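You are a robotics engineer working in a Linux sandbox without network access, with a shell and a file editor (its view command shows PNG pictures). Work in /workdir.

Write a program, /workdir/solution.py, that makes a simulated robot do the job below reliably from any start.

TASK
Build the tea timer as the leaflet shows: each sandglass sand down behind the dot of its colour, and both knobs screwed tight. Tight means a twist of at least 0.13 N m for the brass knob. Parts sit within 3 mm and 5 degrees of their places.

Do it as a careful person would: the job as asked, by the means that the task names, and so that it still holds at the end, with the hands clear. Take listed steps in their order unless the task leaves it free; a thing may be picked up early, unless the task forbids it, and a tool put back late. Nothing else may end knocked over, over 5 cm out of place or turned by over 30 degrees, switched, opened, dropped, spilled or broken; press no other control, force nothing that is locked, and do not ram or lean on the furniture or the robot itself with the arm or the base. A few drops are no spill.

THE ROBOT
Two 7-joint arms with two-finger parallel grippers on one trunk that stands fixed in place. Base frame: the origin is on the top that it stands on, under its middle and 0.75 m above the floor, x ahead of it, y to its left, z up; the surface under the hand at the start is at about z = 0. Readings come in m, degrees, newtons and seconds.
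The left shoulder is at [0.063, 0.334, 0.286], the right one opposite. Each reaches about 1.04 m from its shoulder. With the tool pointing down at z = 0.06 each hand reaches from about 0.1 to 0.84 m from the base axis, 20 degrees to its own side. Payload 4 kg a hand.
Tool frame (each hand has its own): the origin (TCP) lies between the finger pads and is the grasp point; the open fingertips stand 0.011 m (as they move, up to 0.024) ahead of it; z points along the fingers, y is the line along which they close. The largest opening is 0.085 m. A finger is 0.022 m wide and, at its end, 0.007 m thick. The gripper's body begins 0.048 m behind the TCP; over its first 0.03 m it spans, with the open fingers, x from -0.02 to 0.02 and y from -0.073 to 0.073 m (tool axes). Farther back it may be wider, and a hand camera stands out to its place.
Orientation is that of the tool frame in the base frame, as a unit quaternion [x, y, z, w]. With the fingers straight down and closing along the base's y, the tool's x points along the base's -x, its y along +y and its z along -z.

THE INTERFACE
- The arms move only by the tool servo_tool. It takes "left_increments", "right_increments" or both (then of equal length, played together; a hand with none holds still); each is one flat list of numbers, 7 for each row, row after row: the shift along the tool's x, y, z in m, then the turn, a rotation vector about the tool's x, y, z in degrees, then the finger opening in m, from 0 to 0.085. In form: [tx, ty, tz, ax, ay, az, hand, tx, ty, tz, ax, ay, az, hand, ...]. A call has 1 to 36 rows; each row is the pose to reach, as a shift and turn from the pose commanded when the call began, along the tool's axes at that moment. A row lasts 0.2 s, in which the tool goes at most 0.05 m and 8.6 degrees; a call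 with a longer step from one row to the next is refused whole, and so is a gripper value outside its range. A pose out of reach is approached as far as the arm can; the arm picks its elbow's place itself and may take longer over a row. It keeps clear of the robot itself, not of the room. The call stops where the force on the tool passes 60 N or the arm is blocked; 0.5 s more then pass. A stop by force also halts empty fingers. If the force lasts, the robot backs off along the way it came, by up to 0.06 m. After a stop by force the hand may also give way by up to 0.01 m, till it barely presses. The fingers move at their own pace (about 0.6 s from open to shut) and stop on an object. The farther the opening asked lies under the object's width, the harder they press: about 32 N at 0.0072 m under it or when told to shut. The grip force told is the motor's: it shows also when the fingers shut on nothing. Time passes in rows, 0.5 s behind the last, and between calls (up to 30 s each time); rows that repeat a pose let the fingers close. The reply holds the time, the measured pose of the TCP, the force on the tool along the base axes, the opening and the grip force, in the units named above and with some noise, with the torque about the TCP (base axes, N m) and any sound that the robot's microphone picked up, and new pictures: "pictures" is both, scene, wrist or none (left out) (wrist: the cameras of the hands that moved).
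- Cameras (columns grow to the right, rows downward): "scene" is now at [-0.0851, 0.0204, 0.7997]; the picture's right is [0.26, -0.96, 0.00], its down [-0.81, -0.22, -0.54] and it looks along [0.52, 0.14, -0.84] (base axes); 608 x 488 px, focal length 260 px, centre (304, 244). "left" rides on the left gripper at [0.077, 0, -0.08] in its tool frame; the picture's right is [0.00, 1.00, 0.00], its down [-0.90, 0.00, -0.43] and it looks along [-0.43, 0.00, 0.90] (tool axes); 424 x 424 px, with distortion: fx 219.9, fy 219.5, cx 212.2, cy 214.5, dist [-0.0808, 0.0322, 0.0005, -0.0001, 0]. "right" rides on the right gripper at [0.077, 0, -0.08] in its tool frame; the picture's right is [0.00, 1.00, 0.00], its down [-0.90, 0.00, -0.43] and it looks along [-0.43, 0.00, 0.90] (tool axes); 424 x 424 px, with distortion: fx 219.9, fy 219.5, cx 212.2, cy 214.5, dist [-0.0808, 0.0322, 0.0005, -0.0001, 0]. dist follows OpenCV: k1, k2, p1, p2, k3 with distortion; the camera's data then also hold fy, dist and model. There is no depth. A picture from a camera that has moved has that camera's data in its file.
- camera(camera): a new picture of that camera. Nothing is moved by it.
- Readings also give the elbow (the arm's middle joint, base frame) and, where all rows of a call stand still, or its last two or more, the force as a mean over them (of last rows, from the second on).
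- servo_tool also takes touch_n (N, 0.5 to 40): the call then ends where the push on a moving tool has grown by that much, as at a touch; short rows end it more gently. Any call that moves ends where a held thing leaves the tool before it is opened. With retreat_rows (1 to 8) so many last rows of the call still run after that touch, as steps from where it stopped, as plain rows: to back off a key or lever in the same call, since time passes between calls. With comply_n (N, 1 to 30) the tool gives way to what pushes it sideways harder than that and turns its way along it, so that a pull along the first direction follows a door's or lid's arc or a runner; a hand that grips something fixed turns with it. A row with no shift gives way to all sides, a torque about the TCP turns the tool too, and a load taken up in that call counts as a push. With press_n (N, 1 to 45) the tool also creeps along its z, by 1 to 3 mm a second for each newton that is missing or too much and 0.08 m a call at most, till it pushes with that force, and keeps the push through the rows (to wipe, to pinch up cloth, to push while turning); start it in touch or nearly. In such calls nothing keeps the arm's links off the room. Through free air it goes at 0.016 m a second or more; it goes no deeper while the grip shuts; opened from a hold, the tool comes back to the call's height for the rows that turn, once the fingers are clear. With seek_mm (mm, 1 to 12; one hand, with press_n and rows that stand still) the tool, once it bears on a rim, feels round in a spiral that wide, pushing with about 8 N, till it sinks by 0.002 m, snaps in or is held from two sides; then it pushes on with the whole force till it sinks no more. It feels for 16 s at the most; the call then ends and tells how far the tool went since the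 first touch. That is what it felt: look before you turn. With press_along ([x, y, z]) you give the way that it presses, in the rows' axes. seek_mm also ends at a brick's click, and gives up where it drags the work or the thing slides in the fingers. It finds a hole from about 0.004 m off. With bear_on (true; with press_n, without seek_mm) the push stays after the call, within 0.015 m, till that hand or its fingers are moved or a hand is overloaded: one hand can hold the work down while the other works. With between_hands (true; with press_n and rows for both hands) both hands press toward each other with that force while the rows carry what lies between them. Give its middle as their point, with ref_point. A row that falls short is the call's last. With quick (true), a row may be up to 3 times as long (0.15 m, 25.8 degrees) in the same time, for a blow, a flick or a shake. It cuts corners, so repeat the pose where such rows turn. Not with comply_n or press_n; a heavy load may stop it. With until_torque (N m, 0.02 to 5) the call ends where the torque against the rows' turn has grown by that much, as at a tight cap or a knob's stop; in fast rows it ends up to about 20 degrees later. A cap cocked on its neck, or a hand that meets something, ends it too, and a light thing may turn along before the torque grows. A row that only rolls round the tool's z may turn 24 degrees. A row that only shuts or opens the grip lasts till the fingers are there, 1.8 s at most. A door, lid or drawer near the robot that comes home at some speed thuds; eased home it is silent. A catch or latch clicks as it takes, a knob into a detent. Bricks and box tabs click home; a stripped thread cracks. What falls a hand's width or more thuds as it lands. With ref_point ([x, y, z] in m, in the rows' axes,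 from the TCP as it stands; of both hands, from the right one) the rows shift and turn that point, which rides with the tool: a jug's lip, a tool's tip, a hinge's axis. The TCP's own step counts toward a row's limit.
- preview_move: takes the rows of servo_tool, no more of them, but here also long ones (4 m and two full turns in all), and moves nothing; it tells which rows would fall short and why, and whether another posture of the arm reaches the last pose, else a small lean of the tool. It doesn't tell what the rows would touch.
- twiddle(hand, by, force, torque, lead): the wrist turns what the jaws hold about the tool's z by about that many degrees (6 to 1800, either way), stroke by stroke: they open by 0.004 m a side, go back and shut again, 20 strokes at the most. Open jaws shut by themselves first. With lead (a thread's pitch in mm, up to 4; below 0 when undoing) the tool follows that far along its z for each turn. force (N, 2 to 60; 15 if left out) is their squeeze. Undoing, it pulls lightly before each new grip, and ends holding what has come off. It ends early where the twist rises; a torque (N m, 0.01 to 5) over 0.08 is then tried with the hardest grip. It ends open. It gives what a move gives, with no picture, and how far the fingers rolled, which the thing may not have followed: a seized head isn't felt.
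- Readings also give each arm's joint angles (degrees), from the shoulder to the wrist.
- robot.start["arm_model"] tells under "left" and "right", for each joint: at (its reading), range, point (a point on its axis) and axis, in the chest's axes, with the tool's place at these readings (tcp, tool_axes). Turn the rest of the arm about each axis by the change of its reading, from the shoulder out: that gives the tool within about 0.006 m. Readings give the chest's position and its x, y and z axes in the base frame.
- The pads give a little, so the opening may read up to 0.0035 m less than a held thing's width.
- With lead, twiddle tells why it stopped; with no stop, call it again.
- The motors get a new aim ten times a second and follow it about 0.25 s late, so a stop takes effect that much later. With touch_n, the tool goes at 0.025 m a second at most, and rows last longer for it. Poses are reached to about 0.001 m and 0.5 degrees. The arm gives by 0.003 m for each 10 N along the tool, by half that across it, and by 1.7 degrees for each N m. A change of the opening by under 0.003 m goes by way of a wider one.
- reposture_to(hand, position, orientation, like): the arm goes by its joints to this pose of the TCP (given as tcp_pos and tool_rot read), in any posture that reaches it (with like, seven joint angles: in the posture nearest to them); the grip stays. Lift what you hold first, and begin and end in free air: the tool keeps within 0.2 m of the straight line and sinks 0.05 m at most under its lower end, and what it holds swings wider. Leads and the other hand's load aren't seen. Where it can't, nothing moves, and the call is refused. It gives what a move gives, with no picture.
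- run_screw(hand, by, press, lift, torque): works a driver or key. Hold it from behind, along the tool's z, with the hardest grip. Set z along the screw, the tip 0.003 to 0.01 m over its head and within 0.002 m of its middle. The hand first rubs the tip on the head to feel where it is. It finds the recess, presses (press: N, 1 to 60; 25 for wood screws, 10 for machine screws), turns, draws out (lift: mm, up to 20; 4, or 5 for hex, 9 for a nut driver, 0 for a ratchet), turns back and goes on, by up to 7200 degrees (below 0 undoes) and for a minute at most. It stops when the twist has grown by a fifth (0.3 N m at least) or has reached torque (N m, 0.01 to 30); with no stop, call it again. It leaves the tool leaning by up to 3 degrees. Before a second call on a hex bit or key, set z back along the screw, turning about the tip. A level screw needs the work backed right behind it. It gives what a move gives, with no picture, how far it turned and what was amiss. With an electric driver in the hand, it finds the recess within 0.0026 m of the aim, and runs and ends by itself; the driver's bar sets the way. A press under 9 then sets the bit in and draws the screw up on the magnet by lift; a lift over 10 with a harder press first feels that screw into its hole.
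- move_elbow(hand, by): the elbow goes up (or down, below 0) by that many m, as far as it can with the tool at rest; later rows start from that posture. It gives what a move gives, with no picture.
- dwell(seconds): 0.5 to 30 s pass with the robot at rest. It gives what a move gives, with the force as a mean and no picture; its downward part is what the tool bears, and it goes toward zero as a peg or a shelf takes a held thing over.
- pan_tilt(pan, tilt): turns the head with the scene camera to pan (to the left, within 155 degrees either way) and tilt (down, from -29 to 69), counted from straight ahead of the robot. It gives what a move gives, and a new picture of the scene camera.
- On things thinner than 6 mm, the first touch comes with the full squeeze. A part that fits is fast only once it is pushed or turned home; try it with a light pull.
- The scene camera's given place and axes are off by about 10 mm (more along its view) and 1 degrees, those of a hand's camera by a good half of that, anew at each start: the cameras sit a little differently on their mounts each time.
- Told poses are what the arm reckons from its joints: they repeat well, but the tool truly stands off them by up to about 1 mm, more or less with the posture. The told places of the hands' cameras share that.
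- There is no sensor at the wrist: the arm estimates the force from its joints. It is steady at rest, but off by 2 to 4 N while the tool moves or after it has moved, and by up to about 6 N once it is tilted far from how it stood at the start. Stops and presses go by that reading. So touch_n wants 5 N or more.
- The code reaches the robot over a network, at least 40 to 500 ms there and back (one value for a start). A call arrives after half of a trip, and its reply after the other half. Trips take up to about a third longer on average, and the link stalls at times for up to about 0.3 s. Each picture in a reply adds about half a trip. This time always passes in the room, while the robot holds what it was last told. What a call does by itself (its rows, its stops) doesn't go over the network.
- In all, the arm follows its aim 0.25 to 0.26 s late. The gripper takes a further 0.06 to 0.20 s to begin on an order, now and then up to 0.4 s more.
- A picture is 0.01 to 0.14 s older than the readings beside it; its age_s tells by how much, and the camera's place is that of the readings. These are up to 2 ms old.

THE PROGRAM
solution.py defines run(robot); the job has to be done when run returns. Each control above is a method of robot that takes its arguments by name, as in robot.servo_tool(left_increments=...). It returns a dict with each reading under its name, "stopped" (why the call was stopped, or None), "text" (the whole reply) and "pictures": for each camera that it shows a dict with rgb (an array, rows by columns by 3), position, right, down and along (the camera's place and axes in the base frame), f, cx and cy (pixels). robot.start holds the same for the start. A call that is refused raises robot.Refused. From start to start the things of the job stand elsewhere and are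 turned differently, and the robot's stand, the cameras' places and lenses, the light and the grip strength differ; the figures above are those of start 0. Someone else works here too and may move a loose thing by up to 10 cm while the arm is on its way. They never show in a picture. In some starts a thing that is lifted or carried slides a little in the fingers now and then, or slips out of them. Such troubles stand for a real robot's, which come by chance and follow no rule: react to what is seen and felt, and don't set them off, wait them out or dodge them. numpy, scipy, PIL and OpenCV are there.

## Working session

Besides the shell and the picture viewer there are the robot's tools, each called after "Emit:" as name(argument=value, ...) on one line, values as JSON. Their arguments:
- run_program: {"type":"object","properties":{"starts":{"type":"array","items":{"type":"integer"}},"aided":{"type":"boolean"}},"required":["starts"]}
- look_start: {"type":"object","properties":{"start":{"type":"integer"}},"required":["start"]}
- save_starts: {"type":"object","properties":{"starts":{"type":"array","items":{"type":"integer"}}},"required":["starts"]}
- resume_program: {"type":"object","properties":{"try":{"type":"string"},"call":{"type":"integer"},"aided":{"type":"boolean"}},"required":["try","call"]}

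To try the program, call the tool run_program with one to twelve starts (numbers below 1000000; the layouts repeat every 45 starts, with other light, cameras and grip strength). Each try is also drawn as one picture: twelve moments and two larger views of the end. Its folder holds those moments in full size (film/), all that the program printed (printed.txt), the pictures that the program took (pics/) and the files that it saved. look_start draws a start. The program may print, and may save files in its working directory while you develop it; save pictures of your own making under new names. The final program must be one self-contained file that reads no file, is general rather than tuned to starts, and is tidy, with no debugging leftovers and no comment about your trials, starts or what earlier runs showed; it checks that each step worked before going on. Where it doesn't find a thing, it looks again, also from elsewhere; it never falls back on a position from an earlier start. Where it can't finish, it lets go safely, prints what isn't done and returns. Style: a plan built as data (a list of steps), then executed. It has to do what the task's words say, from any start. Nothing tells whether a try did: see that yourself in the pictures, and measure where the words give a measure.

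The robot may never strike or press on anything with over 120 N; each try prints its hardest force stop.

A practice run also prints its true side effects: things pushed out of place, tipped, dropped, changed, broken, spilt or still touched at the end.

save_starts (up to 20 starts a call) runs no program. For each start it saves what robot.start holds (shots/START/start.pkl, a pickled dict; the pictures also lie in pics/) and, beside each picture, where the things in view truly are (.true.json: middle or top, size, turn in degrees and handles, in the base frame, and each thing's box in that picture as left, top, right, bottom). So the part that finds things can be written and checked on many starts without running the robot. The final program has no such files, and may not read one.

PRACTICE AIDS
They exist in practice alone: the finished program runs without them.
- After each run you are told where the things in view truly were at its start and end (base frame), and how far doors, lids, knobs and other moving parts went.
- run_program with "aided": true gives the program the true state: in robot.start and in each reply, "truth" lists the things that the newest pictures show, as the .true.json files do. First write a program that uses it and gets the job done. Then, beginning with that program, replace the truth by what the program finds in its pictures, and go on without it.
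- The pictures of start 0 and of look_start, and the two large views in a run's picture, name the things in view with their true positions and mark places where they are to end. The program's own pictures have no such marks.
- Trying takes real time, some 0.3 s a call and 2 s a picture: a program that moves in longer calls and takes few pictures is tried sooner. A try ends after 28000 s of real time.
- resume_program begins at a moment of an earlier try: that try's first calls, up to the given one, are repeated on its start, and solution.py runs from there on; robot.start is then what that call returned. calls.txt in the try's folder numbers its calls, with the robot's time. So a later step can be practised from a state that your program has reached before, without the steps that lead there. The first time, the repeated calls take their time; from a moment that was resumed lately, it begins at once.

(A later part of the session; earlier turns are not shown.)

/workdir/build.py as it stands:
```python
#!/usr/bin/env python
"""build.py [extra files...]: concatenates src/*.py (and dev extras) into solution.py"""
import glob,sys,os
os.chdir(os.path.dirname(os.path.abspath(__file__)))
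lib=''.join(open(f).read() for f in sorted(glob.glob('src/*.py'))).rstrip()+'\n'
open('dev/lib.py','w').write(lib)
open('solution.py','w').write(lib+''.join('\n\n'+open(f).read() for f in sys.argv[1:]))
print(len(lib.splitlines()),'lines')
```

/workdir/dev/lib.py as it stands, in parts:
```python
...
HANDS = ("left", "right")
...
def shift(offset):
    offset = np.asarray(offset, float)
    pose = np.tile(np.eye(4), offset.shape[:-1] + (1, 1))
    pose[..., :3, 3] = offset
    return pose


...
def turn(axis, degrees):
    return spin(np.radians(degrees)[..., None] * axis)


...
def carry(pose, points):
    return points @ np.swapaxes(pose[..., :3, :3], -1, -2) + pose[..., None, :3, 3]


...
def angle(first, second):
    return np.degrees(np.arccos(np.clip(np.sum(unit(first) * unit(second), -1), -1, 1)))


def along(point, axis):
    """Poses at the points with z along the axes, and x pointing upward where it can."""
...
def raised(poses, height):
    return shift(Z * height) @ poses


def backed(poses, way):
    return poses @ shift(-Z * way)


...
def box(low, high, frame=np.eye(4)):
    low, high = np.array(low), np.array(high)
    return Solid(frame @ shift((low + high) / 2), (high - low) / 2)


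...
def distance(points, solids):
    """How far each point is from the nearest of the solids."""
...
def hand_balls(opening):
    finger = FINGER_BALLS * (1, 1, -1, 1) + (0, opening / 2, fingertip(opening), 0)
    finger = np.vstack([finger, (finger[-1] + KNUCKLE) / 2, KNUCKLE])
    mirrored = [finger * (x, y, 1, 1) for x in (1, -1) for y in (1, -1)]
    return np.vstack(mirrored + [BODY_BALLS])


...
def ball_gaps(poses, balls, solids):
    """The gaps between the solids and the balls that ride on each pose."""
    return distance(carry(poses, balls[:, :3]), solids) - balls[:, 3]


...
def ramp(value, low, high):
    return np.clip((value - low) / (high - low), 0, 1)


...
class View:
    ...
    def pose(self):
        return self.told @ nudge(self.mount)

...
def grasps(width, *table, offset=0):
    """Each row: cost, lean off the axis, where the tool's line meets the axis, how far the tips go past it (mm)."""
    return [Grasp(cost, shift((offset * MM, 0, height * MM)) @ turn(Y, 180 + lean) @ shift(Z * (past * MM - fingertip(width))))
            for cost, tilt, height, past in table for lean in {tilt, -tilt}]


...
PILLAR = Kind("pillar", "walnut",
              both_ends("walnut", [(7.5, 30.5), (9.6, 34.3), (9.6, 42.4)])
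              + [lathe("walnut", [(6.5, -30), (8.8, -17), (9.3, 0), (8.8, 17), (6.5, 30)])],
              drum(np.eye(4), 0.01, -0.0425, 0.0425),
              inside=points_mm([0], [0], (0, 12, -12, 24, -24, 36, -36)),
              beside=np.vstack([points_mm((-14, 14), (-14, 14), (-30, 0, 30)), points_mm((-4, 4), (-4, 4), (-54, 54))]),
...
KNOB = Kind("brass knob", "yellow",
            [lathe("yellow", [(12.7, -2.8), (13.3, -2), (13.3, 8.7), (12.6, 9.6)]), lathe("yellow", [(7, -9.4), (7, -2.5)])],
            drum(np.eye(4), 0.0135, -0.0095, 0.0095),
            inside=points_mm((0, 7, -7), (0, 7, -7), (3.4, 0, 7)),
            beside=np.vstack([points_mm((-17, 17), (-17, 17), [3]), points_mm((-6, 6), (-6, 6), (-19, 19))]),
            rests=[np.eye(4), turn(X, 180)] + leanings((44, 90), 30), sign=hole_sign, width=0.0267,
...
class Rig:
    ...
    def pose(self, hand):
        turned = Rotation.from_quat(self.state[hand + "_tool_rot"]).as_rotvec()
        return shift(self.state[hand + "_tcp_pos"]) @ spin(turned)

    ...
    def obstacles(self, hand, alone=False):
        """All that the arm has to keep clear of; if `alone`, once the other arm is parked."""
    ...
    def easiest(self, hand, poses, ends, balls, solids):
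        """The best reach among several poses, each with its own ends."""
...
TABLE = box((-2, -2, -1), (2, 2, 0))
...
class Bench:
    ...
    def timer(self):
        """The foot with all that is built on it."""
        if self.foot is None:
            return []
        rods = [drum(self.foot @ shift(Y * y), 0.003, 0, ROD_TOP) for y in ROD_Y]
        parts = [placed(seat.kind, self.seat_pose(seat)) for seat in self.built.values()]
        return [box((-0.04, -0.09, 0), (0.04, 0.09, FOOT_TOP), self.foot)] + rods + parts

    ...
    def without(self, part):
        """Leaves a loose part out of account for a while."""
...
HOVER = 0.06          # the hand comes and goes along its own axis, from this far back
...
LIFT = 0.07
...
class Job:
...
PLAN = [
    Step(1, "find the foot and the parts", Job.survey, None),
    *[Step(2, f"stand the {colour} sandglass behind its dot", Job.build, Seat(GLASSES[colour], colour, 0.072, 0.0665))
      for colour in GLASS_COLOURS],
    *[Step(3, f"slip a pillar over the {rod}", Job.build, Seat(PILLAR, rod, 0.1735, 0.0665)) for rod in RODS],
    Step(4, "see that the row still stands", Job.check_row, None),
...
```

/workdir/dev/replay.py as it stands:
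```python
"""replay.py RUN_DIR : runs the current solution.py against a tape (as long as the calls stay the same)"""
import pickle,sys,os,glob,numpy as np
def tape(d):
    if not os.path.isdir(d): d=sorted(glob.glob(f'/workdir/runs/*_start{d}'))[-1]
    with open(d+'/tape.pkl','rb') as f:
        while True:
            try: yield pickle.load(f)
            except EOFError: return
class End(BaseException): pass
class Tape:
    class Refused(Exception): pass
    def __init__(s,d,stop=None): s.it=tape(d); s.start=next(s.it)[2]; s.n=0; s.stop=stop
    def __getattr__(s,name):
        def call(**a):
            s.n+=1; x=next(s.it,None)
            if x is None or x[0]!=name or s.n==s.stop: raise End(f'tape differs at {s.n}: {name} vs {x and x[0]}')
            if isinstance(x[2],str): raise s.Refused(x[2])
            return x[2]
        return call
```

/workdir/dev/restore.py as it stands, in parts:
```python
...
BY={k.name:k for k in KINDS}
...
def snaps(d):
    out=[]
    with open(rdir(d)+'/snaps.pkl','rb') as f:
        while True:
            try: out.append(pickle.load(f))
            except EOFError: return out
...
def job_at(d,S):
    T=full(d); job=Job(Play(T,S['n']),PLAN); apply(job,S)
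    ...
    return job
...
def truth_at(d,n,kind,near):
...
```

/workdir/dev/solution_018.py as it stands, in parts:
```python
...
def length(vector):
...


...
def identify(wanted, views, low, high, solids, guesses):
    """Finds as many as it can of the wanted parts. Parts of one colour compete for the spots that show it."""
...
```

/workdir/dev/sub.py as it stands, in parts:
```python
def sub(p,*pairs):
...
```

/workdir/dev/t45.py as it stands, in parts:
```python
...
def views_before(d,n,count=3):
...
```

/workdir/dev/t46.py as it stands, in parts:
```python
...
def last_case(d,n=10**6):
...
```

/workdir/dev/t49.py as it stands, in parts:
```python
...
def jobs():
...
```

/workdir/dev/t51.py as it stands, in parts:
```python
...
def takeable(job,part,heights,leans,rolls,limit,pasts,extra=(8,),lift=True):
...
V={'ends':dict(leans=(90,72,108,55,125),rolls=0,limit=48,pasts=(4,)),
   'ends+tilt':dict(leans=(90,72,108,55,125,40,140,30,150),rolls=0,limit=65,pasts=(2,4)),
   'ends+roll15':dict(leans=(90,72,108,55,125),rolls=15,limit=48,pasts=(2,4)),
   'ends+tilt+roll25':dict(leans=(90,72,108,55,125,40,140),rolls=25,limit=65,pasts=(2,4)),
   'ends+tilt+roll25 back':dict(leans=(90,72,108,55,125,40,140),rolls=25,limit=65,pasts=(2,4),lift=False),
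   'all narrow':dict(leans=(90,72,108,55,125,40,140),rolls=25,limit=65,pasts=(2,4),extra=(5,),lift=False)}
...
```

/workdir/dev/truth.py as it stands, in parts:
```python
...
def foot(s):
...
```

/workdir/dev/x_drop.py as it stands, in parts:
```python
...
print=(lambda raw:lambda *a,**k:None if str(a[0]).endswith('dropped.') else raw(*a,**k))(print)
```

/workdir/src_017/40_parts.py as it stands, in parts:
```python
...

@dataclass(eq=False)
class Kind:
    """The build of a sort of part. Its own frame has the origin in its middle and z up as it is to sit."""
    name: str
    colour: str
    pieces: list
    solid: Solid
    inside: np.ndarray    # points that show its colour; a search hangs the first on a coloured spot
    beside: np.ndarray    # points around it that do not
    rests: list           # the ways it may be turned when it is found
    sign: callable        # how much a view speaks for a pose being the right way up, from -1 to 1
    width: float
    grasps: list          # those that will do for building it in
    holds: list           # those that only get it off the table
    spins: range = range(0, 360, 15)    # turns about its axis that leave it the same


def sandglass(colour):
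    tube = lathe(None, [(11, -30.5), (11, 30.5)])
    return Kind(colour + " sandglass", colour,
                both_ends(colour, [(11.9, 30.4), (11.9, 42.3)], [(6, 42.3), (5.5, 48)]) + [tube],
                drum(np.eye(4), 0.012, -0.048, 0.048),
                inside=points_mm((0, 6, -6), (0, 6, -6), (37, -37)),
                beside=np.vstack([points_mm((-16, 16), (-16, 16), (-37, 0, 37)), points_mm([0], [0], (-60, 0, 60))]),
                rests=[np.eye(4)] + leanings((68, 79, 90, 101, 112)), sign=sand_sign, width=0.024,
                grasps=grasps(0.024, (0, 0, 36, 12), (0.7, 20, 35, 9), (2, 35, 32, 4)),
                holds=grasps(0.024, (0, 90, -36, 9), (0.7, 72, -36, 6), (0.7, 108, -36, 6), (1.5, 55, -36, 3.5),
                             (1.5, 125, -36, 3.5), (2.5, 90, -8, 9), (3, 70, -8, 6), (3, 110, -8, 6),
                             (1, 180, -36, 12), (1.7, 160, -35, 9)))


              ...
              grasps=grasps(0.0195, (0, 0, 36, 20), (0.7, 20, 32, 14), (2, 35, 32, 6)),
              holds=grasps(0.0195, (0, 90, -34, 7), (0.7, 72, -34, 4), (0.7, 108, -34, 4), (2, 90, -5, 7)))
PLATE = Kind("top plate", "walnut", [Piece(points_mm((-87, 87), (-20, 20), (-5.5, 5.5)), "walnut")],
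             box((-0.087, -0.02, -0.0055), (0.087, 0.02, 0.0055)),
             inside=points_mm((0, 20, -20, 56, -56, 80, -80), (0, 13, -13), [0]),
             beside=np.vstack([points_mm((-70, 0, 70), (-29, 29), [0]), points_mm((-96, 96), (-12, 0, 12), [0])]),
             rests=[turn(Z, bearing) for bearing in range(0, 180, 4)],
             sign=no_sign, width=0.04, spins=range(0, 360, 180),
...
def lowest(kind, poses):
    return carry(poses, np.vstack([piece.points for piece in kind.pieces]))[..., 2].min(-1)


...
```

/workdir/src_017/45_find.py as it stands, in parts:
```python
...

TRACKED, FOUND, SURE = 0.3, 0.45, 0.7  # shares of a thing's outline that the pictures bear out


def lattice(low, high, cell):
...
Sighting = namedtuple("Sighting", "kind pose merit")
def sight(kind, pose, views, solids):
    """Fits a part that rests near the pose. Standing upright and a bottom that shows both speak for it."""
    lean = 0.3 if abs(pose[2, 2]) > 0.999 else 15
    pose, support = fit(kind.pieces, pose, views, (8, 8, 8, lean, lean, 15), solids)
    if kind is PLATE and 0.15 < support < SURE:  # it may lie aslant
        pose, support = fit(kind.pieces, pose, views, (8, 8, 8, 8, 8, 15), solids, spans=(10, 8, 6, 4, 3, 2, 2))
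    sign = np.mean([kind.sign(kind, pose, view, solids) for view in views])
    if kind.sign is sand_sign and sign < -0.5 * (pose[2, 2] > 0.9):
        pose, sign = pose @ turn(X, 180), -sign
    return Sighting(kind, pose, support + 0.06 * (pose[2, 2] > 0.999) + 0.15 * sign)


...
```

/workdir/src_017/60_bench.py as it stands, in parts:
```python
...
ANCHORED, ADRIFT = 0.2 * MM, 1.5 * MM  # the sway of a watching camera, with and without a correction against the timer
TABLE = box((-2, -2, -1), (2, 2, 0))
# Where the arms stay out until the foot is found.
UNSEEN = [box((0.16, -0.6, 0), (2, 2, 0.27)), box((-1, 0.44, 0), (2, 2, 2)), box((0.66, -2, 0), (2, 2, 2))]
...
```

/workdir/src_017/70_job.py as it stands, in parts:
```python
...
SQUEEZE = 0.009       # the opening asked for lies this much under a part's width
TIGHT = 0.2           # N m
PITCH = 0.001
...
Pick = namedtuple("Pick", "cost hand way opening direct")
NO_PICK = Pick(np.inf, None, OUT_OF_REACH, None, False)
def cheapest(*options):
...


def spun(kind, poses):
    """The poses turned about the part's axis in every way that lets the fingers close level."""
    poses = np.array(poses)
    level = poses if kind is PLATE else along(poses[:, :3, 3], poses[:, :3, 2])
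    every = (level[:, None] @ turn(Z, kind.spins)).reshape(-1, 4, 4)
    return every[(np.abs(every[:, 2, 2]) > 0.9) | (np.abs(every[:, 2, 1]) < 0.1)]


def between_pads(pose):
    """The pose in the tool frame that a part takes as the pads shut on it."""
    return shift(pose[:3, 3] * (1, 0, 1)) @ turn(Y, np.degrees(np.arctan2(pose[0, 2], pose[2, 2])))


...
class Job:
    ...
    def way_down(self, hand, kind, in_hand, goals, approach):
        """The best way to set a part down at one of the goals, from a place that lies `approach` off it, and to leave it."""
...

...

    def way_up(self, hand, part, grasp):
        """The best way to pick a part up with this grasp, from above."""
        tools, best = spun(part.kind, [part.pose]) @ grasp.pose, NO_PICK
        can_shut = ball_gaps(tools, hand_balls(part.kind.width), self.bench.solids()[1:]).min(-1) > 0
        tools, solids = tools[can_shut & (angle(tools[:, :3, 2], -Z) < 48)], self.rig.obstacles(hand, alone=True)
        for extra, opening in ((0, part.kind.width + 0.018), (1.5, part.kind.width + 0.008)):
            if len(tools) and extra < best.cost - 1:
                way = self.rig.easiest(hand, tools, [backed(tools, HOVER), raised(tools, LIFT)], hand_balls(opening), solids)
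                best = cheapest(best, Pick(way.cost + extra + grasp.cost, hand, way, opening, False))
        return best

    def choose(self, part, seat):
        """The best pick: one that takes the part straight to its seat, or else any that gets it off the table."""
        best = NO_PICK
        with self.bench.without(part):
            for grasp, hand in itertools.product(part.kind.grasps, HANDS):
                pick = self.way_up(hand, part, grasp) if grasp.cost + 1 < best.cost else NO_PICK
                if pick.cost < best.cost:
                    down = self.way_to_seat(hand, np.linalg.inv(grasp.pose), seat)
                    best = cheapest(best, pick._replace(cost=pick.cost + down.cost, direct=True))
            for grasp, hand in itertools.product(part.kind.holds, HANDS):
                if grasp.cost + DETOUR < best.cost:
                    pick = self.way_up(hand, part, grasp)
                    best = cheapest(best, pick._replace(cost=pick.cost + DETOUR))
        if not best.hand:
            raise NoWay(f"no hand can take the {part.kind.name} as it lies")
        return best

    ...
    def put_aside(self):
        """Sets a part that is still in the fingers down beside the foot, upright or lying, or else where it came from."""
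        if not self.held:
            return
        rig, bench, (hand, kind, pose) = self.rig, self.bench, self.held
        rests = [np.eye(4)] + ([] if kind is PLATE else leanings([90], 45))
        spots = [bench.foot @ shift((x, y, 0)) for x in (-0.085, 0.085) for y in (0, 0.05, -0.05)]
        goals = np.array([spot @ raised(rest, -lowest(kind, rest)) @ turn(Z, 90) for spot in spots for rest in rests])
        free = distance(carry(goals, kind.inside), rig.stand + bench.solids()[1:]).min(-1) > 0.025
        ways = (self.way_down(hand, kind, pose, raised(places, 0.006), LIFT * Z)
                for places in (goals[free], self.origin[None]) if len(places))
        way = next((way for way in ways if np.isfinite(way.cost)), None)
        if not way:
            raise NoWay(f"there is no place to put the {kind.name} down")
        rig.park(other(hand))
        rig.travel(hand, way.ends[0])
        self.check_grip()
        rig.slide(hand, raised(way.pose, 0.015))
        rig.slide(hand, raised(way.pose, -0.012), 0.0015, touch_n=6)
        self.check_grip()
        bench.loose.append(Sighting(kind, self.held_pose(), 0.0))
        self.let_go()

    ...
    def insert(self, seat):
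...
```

```bash
cd /workdir/dev && cat > t52.py <<'E'
from t49 import *
import t46
exec(open('t51.py').read().split("B=jobs()")[1].split("for name in list")[0])
for d in (1360,1386,1364):
    job,part,seat,n=t46.last_case(d); print(d,part.kind.name,part.pose[:3,3]*1000,job.bench.foot[:3,3]*1000)
    for name,v in V.items():
        v=dict(v)
        if part.kind is KNOB: v.update(heights=(3.4,),leans=range(0,181,15))
        else: v.update(heights=(-36,-18,0,18,36))
        print('   ',name,takeable(job,part,**v))
job,part,seat,n=t46.last_case(1382); b=job.bench; rig=job.rig; print(part.pose[:3,:3]*100)
with b.without(part):
  for past in (6,4,2,0,-2):
    for off in (0,35,-35,60,-60,75,-75):
      for lean in (0,15,30,45):
        for g in grasps(0.04,(0,lean,0,past),offset=off):
          tools=(part.pose@turn(Z,[0,180]))@g.pose
          gaps=[ball_gaps(tools,hand_balls(0.048),s).min(-1).max() for s in ([TABLE],b.timer(),b.room)]
          if min(gaps)>-0.003: print(past,off,lean,np.array(gaps)*1000,[round(rig.easiest(h,tools,[backed(tools,HOVER),raised(tools,LIFT)],hand_balls(0.048),rig.obstacles(h,alone=True)).cost,1) for h in HANDS])
E
python t52.py 2>&1 | tail -50
```

```text
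1360 pillar [423.2 -99.2   8.2] [295.   -0.2  -0.2]
    ends None
    ends+tilt None
    ends+roll15 True
    ends+tilt+roll25 True
    ends+tilt+roll25 back True
    all narrow True
1386 yellow sandglass [428.6 -40.6  11.1] [294.5  -0.8  -0.1]
    ends None
    ends+tilt None
    ends+roll15 None
    ends+tilt+roll25 None
    ends+tilt+roll25 back None
    all narrow None
1364 brass knob [ 86.2 -44.3   8.1] [294.2   0.1  -0.4]
    ends None
    ends+tilt None
    ends+roll15 None
    ends+tilt+roll25 None
    ends+tilt+roll25 back None
    all narrow None
[[ 24.5 -80.2  54.5]
 [ 96.9  19.5 -14.9]
 [  1.4  56.5  82.5]]
```

```bash
cd /workdir && cat > /tmp/e1.py <<'E'
import sys; sys.path.insert(0,'/workdir/dev')
from sub import sub
sub('src/70_job.py',
(('def spun(kind, poses):','def between_pads'),'''def spun(kind, poses, slope=LEVEL):
    """The poses turned about the part's axis in every way that lets the fingers close within this slope."""
    poses = np.array(poses)
    level = poses if kind is PLATE else along(poses[:, :3, 3], poses[:, :3, 2])
    every = (level[:, None] @ turn(Z, kind.spins)).reshape(-1, 4, 4)
    return every[(np.abs(every[:, 2, 2]) > 0.9) | (np.abs(every[:, 2, 1]) < slope)]


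'''),
('TIGHT = 0.2 ','LEVEL, ASLANT = 0.1, 0.3  # slopes of the line along which the fingers close\nTIGHT = 0.2 '),
(('    def way_up(self','    def choose('),'''    def way_up(self, hand, part, grasp):
        """The best way to pick a part up with this grasp, from above. In a tight spot the fingers come narrow, or aslant too."""
        kind, best = part.kind, NO_PICK
        things, solids = self.bench.solids()[1:], self.rig.obstacles(hand, alone=True)
        for extra, slack, slope in ((0, 0.018, LEVEL), (1.5, 0.008, LEVEL), (5, 0.008, ASLANT)):
            tools, opening = spun(kind, [part.pose], slope) @ grasp.pose, kind.width + slack
            can_shut = ball_gaps(tools, hand_balls(kind.width), things).min(-1) > 0
            tools = tools[can_shut & (angle(tools[:, :3, 2], -Z) < 48)]
            if len(tools) and extra < best.cost - 1:
                way = self.rig.easiest(hand, tools, [backed(tools, HOVER), raised(tools, LIFT)], hand_balls(opening), solids)
                best = cheapest(best, Pick(way.cost + extra + grasp.cost, hand, way, opening, False))
        return best

'''),
(('        spots = [bench.foot @ shift((x, y, 0)) for x in (-0.085, 0.085)','        way = next((way for way in ways'),'''        spots = np.array([[bench.foot @ shift((x, y, 0)) for y in (0, 0.05, -0.05)] for x in (-0.085, 0.085)])
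        goals = spots[:, :, None] @ np.array([raised(rest, -lowest(kind, rest)) @ turn(Z, 90) for rest in rests])
        before, behind = (row[distance(carry(row, kind.inside), rig.stand + bench.solids()[1:]).min(-1) > 0.025] for row in goals)
        ways = (self.way_down(hand, kind, pose, raised(places, 0.006), LIFT * Z)
                for places in (before, behind, self.origin[None]) if len(places))
'''),
('"""Sets a part that is still in the fingers down beside the foot, upright or lying, or else where it came from."""','"""Sets a part that is still in the fingers down before or behind the foot, or else where it came from."""'),
)
sub('src/40_parts.py',
('''@dataclass(eq=False)''','''# The last resort for a long part that lies in a tight spot: with the very fingertips, anywhere along it.
PINCHES = [(8 + height / 20, lean, height, 3.5) for height in (-36, -18, 0, 18, 36) for lean in (90, 72, 108, 55, 125)]


@dataclass(eq=False)'''),
('(1, 180, -36, 12), (1.7, 160, -35, 9)))','(1, 180, -36, 12), (1.7, 160, -35, 9), *PINCHES))'),
('(0.7, 108, -34, 4), (2, 90, -5, 7)))','(0.7, 108, -34, 4), (2, 90, -5, 7), *PINCHES))'),
)
sub('src/45_find.py',
('''    """Fits a part that rests near the pose. Standing upright and a bottom that shows both speak for it."""''',
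 '''    """Fits a part that rests near the pose. Standing upright and a bottom that shows speak for it, lying inside things against it."""'''),
('''    return Sighting(kind, pose, support + 0.06 * (pose[2, 2] > 0.999) + 0.15 * sign)''',
 '''    sunk = -distance(carry(pose, kind.surface), solids + [TABLE]).min()
    return Sighting(kind, pose, support + 0.06 * (pose[2, 2] > 0.999) + 0.15 * sign - 0.25 * ramp(sunk, 0.001, 0.004))'''),
('TRACKED, FOUND, SURE = 0.3, 0.45, 0.7  # shares of a thing\'s outline that the pictures bear out\n','TRACKED, FOUND, SURE = 0.3, 0.45, 0.7  # shares of a thing\'s outline that the pictures bear out\nTABLE = box((-2, -2, -1), (2, 2, 0))\n'),
)
sub('src/60_bench.py',('TABLE = box((-2, -2, -1), (2, 2, 0))\n',''))
sub('src/40_parts.py',
('''    spins: range = range(0, 360, 15)    # turns about its axis that leave it the same
''','''    spins: range = range(0, 360, 15)    # turns about its axis that leave it the same

    @property
    def surface(self):
        return np.vstack([piece.points for piece in self.pieces])
'''),
('carry(poses, np.vstack([piece.points for piece in kind.pieces]))[..., 2]','carry(poses, kind.surface)[..., 2]'))
E
python /tmp/e1.py && python build.py && cd dev && (OMP_NUM_THREADS=1 python t49.py 0 150 & OMP_NUM_THREADS=1 python t49.py 150 300; wait); cat t45.py | head -30
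```

```text
1678 lines
bad 11 of 150 by kind [4 4 3] 58 s: 0 3 43 48 53 74 121 126 139 145 149
bad 11 of 150 by kind [2 4 5] 61 s: 152 171 178 193 205 209 214 236 279 284 290
"""t45.py dirs : replays the reviews that look for knobs; prints those whose knob is off in tilt or place"""
from restore import *
import time
def views_before(d,n,count=3):
    T=full(d); S=[s for s in snaps(d) if s['n']<=n][-1]; out=[]
    for m in range(n,0,-1):
        if T[m][0]=='camera':
            job=job_at(d,dict(S,n=m-1)); out.insert(0,(m,job.bench.snap(T[m][1]['camera'])))
            if len(out)==count: return out
if __name__=='__main__':
  for d in sys.argv[1:]:
    res=[]
    for S in snaps(d):
        if S['name']!='review' or 'brass knob' not in S['unused']: continue
        vs=views_before(d,S['n']); job=job_at(d,S); b=job.bench
        truth=[]
        for m,v in vs[::-1]:
            for t in full(d)[m][2].get('truth') or []:
                if t['name']=='brass knob' and t['centre'][2]<0.1 and all(length(np.array(t['centre'])-u['centre'])>0.01 for u in truth): truth.append(t)
        known=[p for p in b.loose if p.kind is KNOB]; b.loose=[p for p in b.loose if p.kind is not KNOB]
        for t in truth:
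            c=np.array(t['centre'])
            if sum(v.sees(c[None]+0.012*Z,[])[0] and length(v.pose[:3,3]-c)<0.33 for m,v in vs)<3: continue
            f=identify([KNOB],[v for m,v in vs],np.r_[c[:2]-0.022,0],np.r_[c[:2]+0.022,0.13],b.solids()[1:],[])
            res.append(f"{S['n']}:none/{t['tilt']}" if not f else '.' if abs(angle(f[0].pose[:3,2],Z)-t['tilt'])<8 and t['tilt']<5 and length(f[0].pose[:3,3]-c)<0.004 else f"{S['n']}:{f[0].merit:.2f},{angle(f[0].pose[:3,2],Z):.0f}/{t['tilt']},{length(f[0].pose[:3,3]-c)*1000:.1f}")
    print(d.split('/')[-1],' '.join(res),flush=True)
```

```bash
cd /workdir
diff -r src_017 src | grep -c '^[<>]'; cd dev && cat > t53.py <<'E'
"""t53.py kindfilter dirs : replays the searches of logged reviews with the present code"""
from restore import *
from t45 import views_before
for d in sys.argv[2:]:
    res=[]; SS=snaps(d)
    for i,S in enumerate(SS):
        if S['name']!='review': continue
        F=[s for s in SS[:i] if s['name']=='fetch']
        if not F or sys.argv[1] not in F[-1]['seat'][0]: continue
        kind=BY[F[-1]['seat'][0]]; vs=views_before(d,S['n']); job=job_at(d,S); b=job.bench
        b.loose=[p for p in b.loose if p.kind is not kind]
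        V=[v for m,v in vs]
        looks=[b.rig.arms and (v.pose[:3,3],v.pose[:3,2]) for v in V]
        nxt=SS[i+1]; was=[Sighting(BY[x[0]],*x[1:]) for x in nxt['loose'] if x[0]==kind.name]
        if not was: continue
        c=min(was,key=lambda p:sum(length(v.pose[:3,3]-p.pose[:3,3]) for v in V)).pose[:3,3]
        f=identify([kind],V,np.r_[c[:2]-0.14,0],np.r_[c[:2]+0.14,0.13],b.solids()[1:],[])
        t=f and truth_at(d,S['n'],kind,f[0].pose[:3,3])
        res.append(f"{S['n']}:"+('none' if not f else f"{f[0].merit:.2f}/{length(f[0].pose[:3,3]-t['centre'])*1000:.0f}mm" if t else f'{f[0].merit:.2f}/?'))
    print(d,' '.join(res),flush=True)
E
(OMP_NUM_THREADS=1 python t53.py pillar 1368 1356 1360 & OMP_NUM_THREADS=1 python t53.py sandglass 1386 1363 1384; wait)
```

```text
50
1386 55:0.96/1mm 93:1.01/1mm 133:0.61/1mm 150:1.01/1mm 188:0.51/1mm 204:0.52/1mm 219:0.53/1mm 234:0.55/1mm
1368 280:0.89/1mm 312:0.89/1mm 366:none 393:none 412:none 433:none 455:none 497:none
1356 285:0.89/1mm 319:0.85/1mm 368:0.59/1mm 388:0.63/2mm
1363 54:0.96/1mm 86:0.97/0mm 121:0.95/0mm 155:1.05/1mm 202:0.90/1mm 250:0.60/1mm
1384 53:0.83/1mm 98:0.94/1mm 136:0.88/1mm 182:0.99/1mm 221:0.79/1mm
1360 263:0.73/1mm 297:0.73/1mm 339:0.83/1mm 394:0.67/2mm 411:0.73/1mm 431:0.67/1mm 450:0.66/1mm 473:0.68/1mm
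```

```bash
cd /workdir && cat dev/ks.sh; (timeout 560 dev/ks.sh $(seq 0 44) > /tmp/ks.out 2>&1; echo rc $?); wc -l /tmp/ks.out; grep -E "T[0-9]|Error|Not done" /tmp/ks.out | cut -c1-220 | head; head -c 600 /tmp/ks.out
```

```text
#!/bin/bash
# ks.sh starts : kinsim on two cores
export OMP_NUM_THREADS=1 OPENBLAS_NUM_THREADS=1
printf '%s\n' "$@" | xargs -P2 -n1 timeout 280 python kinsim.py 2>&1 | sed 's/NOROUTE/N/g; s/Try \([0-9]\) to [^:]*:/T\1/g' | cut -c1-${W:-330}
rc 0
45 /tmp/ks.out
python3.13: can't open file '/workdir/kinsim.py': [Errno 2] No such file or directory
python3.13: can't open file '/workdir/kinsim.py': [Errno 2] No such file or directory
python3.13: can't open file '/workdir/kinsim.py': [Errno 2] No such file or directory
python3.13: can't open file '/workdir/kinsim.py': [Errno 2] No
```

```bash
cd /workdir && cat > dev/x_pinch.py <<'E'
# practice only (after x_log, x_drop): drops glasses and pillars once, then forces a fingertip hold; stops after the pillars
PLAN[:]=[s for s in PLAN if s.stage<=4 or s.stage==8]
_pick2=_pick
def _p2(s,*a):
    _pick2(s,*a); k=s.held.kind; _D['count'][k]+=1
    R.say('pinch',k.name,'slope',round(a[2].way.pose[2,1],2))
    _D['budget']=_rng.choice([0,_rng.uniform(3,15)]) if abs(a[0].pose[2,2])>0.9 and _D['count'][k]<=1+2*(k is PILLAR) else None
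Job.pick=_p2
_choose=Job.choose; _spun=spun; _F=Counter()
def _c(s,part,seat):
    global spun
    k=part.kind
    if abs(part.pose[2,2])<0.5 and _F[k]<1+(k is PILLAR):
        _F[k]+=1; keep=k.grasps,k.holds; h=_rng.choice([-36,-18,0,18,36]); asl=_rng.random()<0.6
        k.grasps,k.holds=[],grasps(k.width,*[r for r in PINCHES if r[2]==h])
        if asl: spun=lambda kind,poses,slope=LEVEL:(lambda e:e[np.abs(e[:,2,1])>0.15])(_spun(kind,poses,slope))
        R.say('FORCED',k.name,h,asl)
        try: return _choose(s,part,seat)
        except NoWay: pass
        finally: k.grasps,k.holds=keep; spun=_spun
    return _choose(s,part,seat)
Job.choose=_c
E
echo ok
```

```text
ok
```

```bash
cd /workdir/dev && (timeout 570 ./ks.sh $(seq 0 44) > /tmp/ks.out 2>&1; echo rc $?); wc -l /tmp/ks.out; grep -E "T[0-9]|Error|Not done" /tmp/ks.out | cut -c1-220 | head; head -c 500 /tmp/ks.out
```

```text
rc 0
45 /tmp/ks.out
19  | gr l72:15.0 [T1 the hands cannot pass the green sandglass between them.] | gr r90:6.4 PASS 0.4+0.4 w30/45/5 | ye r0:0.5 w25/58/10 | re r90:6.4 PASS 0.6+0.4 w30/45/15 | pi l0:1.0 w25/58/40 | pi l0:0.5 w25/70/60 | to
0  | gr r0:0.4 w21/70/55 | ye r90:6.3 PASS 0.4+0.2 w30/45/0 | re r20:1.2 w25/58/25 | pi l20:1.6 w25/45/20 | pi l0:0.5 w25/70/60 | to l0:1.4 w26/54/60 | br l20:1.4 w30/70/55 | br l0:0.4 w30/70/70 || 292c 722s 18cpu
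1  | gr r0:0.5 w21/70/55 | ye r20:1.3 w25/58/10 | re r72:7.7 PASS 0.3+0.4 w30/45/35 | pi r0:1.0 w21/70/40 | pi l0:0.4 w25/70/60 | to l0:1.0 N w26/54/40 | br l20:1.4 w25/45/45 | br l0:0.5 N w21/70/70 || 279c 691s 20cpu
2  | gr r0:0.4 w21/70/55 | ye r0:0.4 w25/58/10 | re r0:0.6 w25/58/25
```

```bash
cd /workdir/dev && grep -h "choose green" ../runs/01[456]_start{19,109,919}/log.txt 2>/dev/null; cat kinsim.py | head -60 | cut -c1-200; grep -oE "(gr|ye|re|pi|to|br) [lr][0-9]+:[0-9.]+" /tmp/ks.out | awk -F: '$2>9' | sort -t: -k2 -n | tr '\n' ' '
```

```text
[152 t317] choose green sandglass [350.4 219.9  20.1] right 6.3 lean 90 open 42
[153 t327] choose green sandglass [349.6 219.7  19.9] right 6.3 lean 90 open 42
"""kinsim.py starts : the whole plan on a kinematic stand-in with perfect sight (start+100: lying parts the other way round)"""
import lib; from lib import *
import sys,pickle,truth,time
np.set_printoptions(precision=2,suppress=True,linewidth=200)
KN={'turned pillar':PILLAR,'walnut top plate':PLATE,'brass knob':KNOB,**{k.name:k for k in GLASSES.values()}}
class Fake:
    class Refused(Exception): pass
    def __init__(s,n):
        s.start=pickle.load(open(f'/workdir/shots/{n%100}/start.pkl','rb')); s.st=dict(s.start); s.arms={h:Arm(h,s.start) for h in HANDS}; s.calls=0; s.foot=shift(truth.foot(n%100))
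        T=[]; s.parts=[]; s.held=None; s.tw=0
        for t in truth.things(n%100):
            if t['name'] in KN and not any(length(np.array(t['centre'])-u['centre'])<0.005 for u in T): T.append(t)
        for t in T:
            k=KN[t['name']]; P=shift(t['centre'])
            s.parts.append([k,P@turn(Z,t['yaw']) if k is PLATE else P if t['tilt']<10 else P@turn(Z,t['yaw']+(90 if n//100%2==0 else -90))@turn(Y,t['tilt'])])
        s.note=''
        if n>=1000:
            rng=np.random.default_rng(n)
            while True:
                p=s.parts[rng.integers(len(s.parts))]; P=shift(unit(rng.normal(size=3)*(1,1,0))*rng.uniform(0.03,0.1))@p[1]
                so=surroundings(s.foot)+[box((-0.04,-0.09,0),(0.04,0.09,0.13),s.foot),drum(np.eye(4),0.1,0,1)]+[drum(shift((0.06,y,0)),0.06,0,1) for y in(.33,-.33)]+[placed(*q) for q in s.parts if q i
                if distance(carry(P,np.vstack([x.points for x in p[0].pieces]+[p[0].inside])),so).min()>0.015: p[1]=P; s.note=f'{p[0].name}->{(P[:2,3]-s.foot[:2,3]).round(2)}'; break
    def tool(s,h): return s.arms[h].frames(np.array(s.st[h+'_joint angles']))[2]
    def put(s,h,q):
        T=s.arms[h].frames(q)[2]; s.st=dict(s.st); s.calls+=1
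        s.st.update({h+'_joint angles':list(q),h+'_tcp_pos':list(T[:3,3]),h+'_tool_rot':list(Rotation.from_matrix(T[:3,:3]).as_quat()),'stopped':None})
        if s.held and s.held[0]==h: s.held[1][1]=T@s.held[2]
        return s.st
    def reposture_to(s,hand,position,orientation,like):
        out.extend(['J6']*int(abs(like[5])<15)); s.st['time_s']+=np.abs(np.array(like)-s.st[hand+'_joint angles']).max()/20+.7; return s.put(hand,np.array(like))
    def servo_tool(s,**a):
        h='left' if 'left_increments' in a else 'right'; r=np.array(a[h+'_increments']).reshape(-1,7); q=np.array(s.st[h+'_joint angles'])
        P=s.tool(h)@nudge(np.c_[r[:,:3],np.radians(r[:,3:6])]); s.st['time_s']+=.2*len(r)+.7; o=r[-1,6]
        if s.held and s.held[0]==h:
            k=s.held[1][0]
            if o>k.width:
                p=s.held[1]; s.held=(other(h),p,np.linalg.inv(s.tool(other(h)))@p[1]) if s.st[other(h)+'_opening']==k.width else None
            else:
                o=k.width
                if 'touch_n' in a: P=P[:max(1,(lowest(k,P@s.held[2])>0).sum())]
        else:
            for p in s.parts:
                if o<p[0].width and distance(carry(s.tool(h),np.array([[0,0,0.018]])),[placed(*p)])[0]<0.001: s.held=s.held or (h,p,np.linalg.inv(s.tool(h))@p[1]); o=p[0].width
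        s.st[h+'_opening']=o; Q=s.arms[h].follow(q,P)
        if (np.minimum(Q-s.arms[h].low,s.arms[h].high-Q)<2).any(): out.append('LIMIT')
        return s.put(h,Q[-1])
    def dwell(s,seconds): return s.st
    def twiddle(s,hand,**a):
        s.tw+=1; s.servo_tool(**{hand+'_increments':[v for i in range(1,9) for v in(0,0,0,0,0,22.5*i,0.041)]}); s.st['stopped']='torque asked for' if s.tw%2==0 else None; return s.st
class V:
    def __init__(s,T): s.told=T; s.c=carry(T,CAMERA[None])[0]
    def ray(s,p): return unit(p-s.c)
Rig.snap=lambda s,h,m:V(s.pose(h))
lib.fit=lambda pieces,pose,*a,**k:Fit(pose,1.0)
lib.borne_out=lambda *a:1.0
lib.spot_foot=lambda *a:(1,F.foot,GLASS_COLOURS)
lib.calibrate=lambda *a:Fit(F.foot,1)
Bench.anchor=lambda *a:np.eye(4); Bench.shows_foot=lambda *a:True
for k in KINDS: k.sign=no_sign
def review(s,views,centre,span,guess=None):
re r70:9.4 gr l108:9.5 ye l72:9.5 re r55:10.7 gr l72:15.0 
```

```bash
cd /workdir/dev && mkdir -p /tmp/old && cp kinsim.py truth.py /tmp/old/ && cat ../src_017/*.py > /tmp/old/lib.py && (cd /tmp/old && python kinsim.py 19 | cut -c1-250); python kinsim.py 119 | cut -c1-200; cd .. && python build.py dev/x_log.py dev/x_drop.py dev/x_pinch.py && python -c "
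import importlib.util,sys
sp=importlib.util.spec_from_file_location('s','solution.py'); m=importlib.util.module_from_spec(sp); sys.modules['s']=m; sp.loader.exec_module(m); print([s.what for s in m.PLAN])"
```

```text
19  [Try 1 to stand the green sandglass behind its dot: no hand can take the green sandglass as it lies.] [Try 2 to stand the green sandglass behind its dot: no hand can take the green sandglass as it lies.] | ye r0:0.5 w25/70/30 | re r90:6.4 PASS 0.
119  | gr r90:6.3 PASS 0.3+0.4 w30/45/5 | ye r0:0.5 w25/58/10 | re r90:6.8 PASS 0.4+0.4 w30/45/15 | pi l0:1.0 w25/58/40 | pi l0:0.5 w25/70/60 | to l0:0.9 w26/54/40 | br l0:1.4 w21/70/55 | br l0:0.5 w2
1678 lines
['find the foot and the parts', 'stand the green sandglass behind its dot', 'stand the yellow sandglass behind its dot', 'stand the red sandglass behind its dot', 'slip a pillar over the left rod', 'slip a pillar over the right rod', 'see that the row still stands', 'take the hands away']
```

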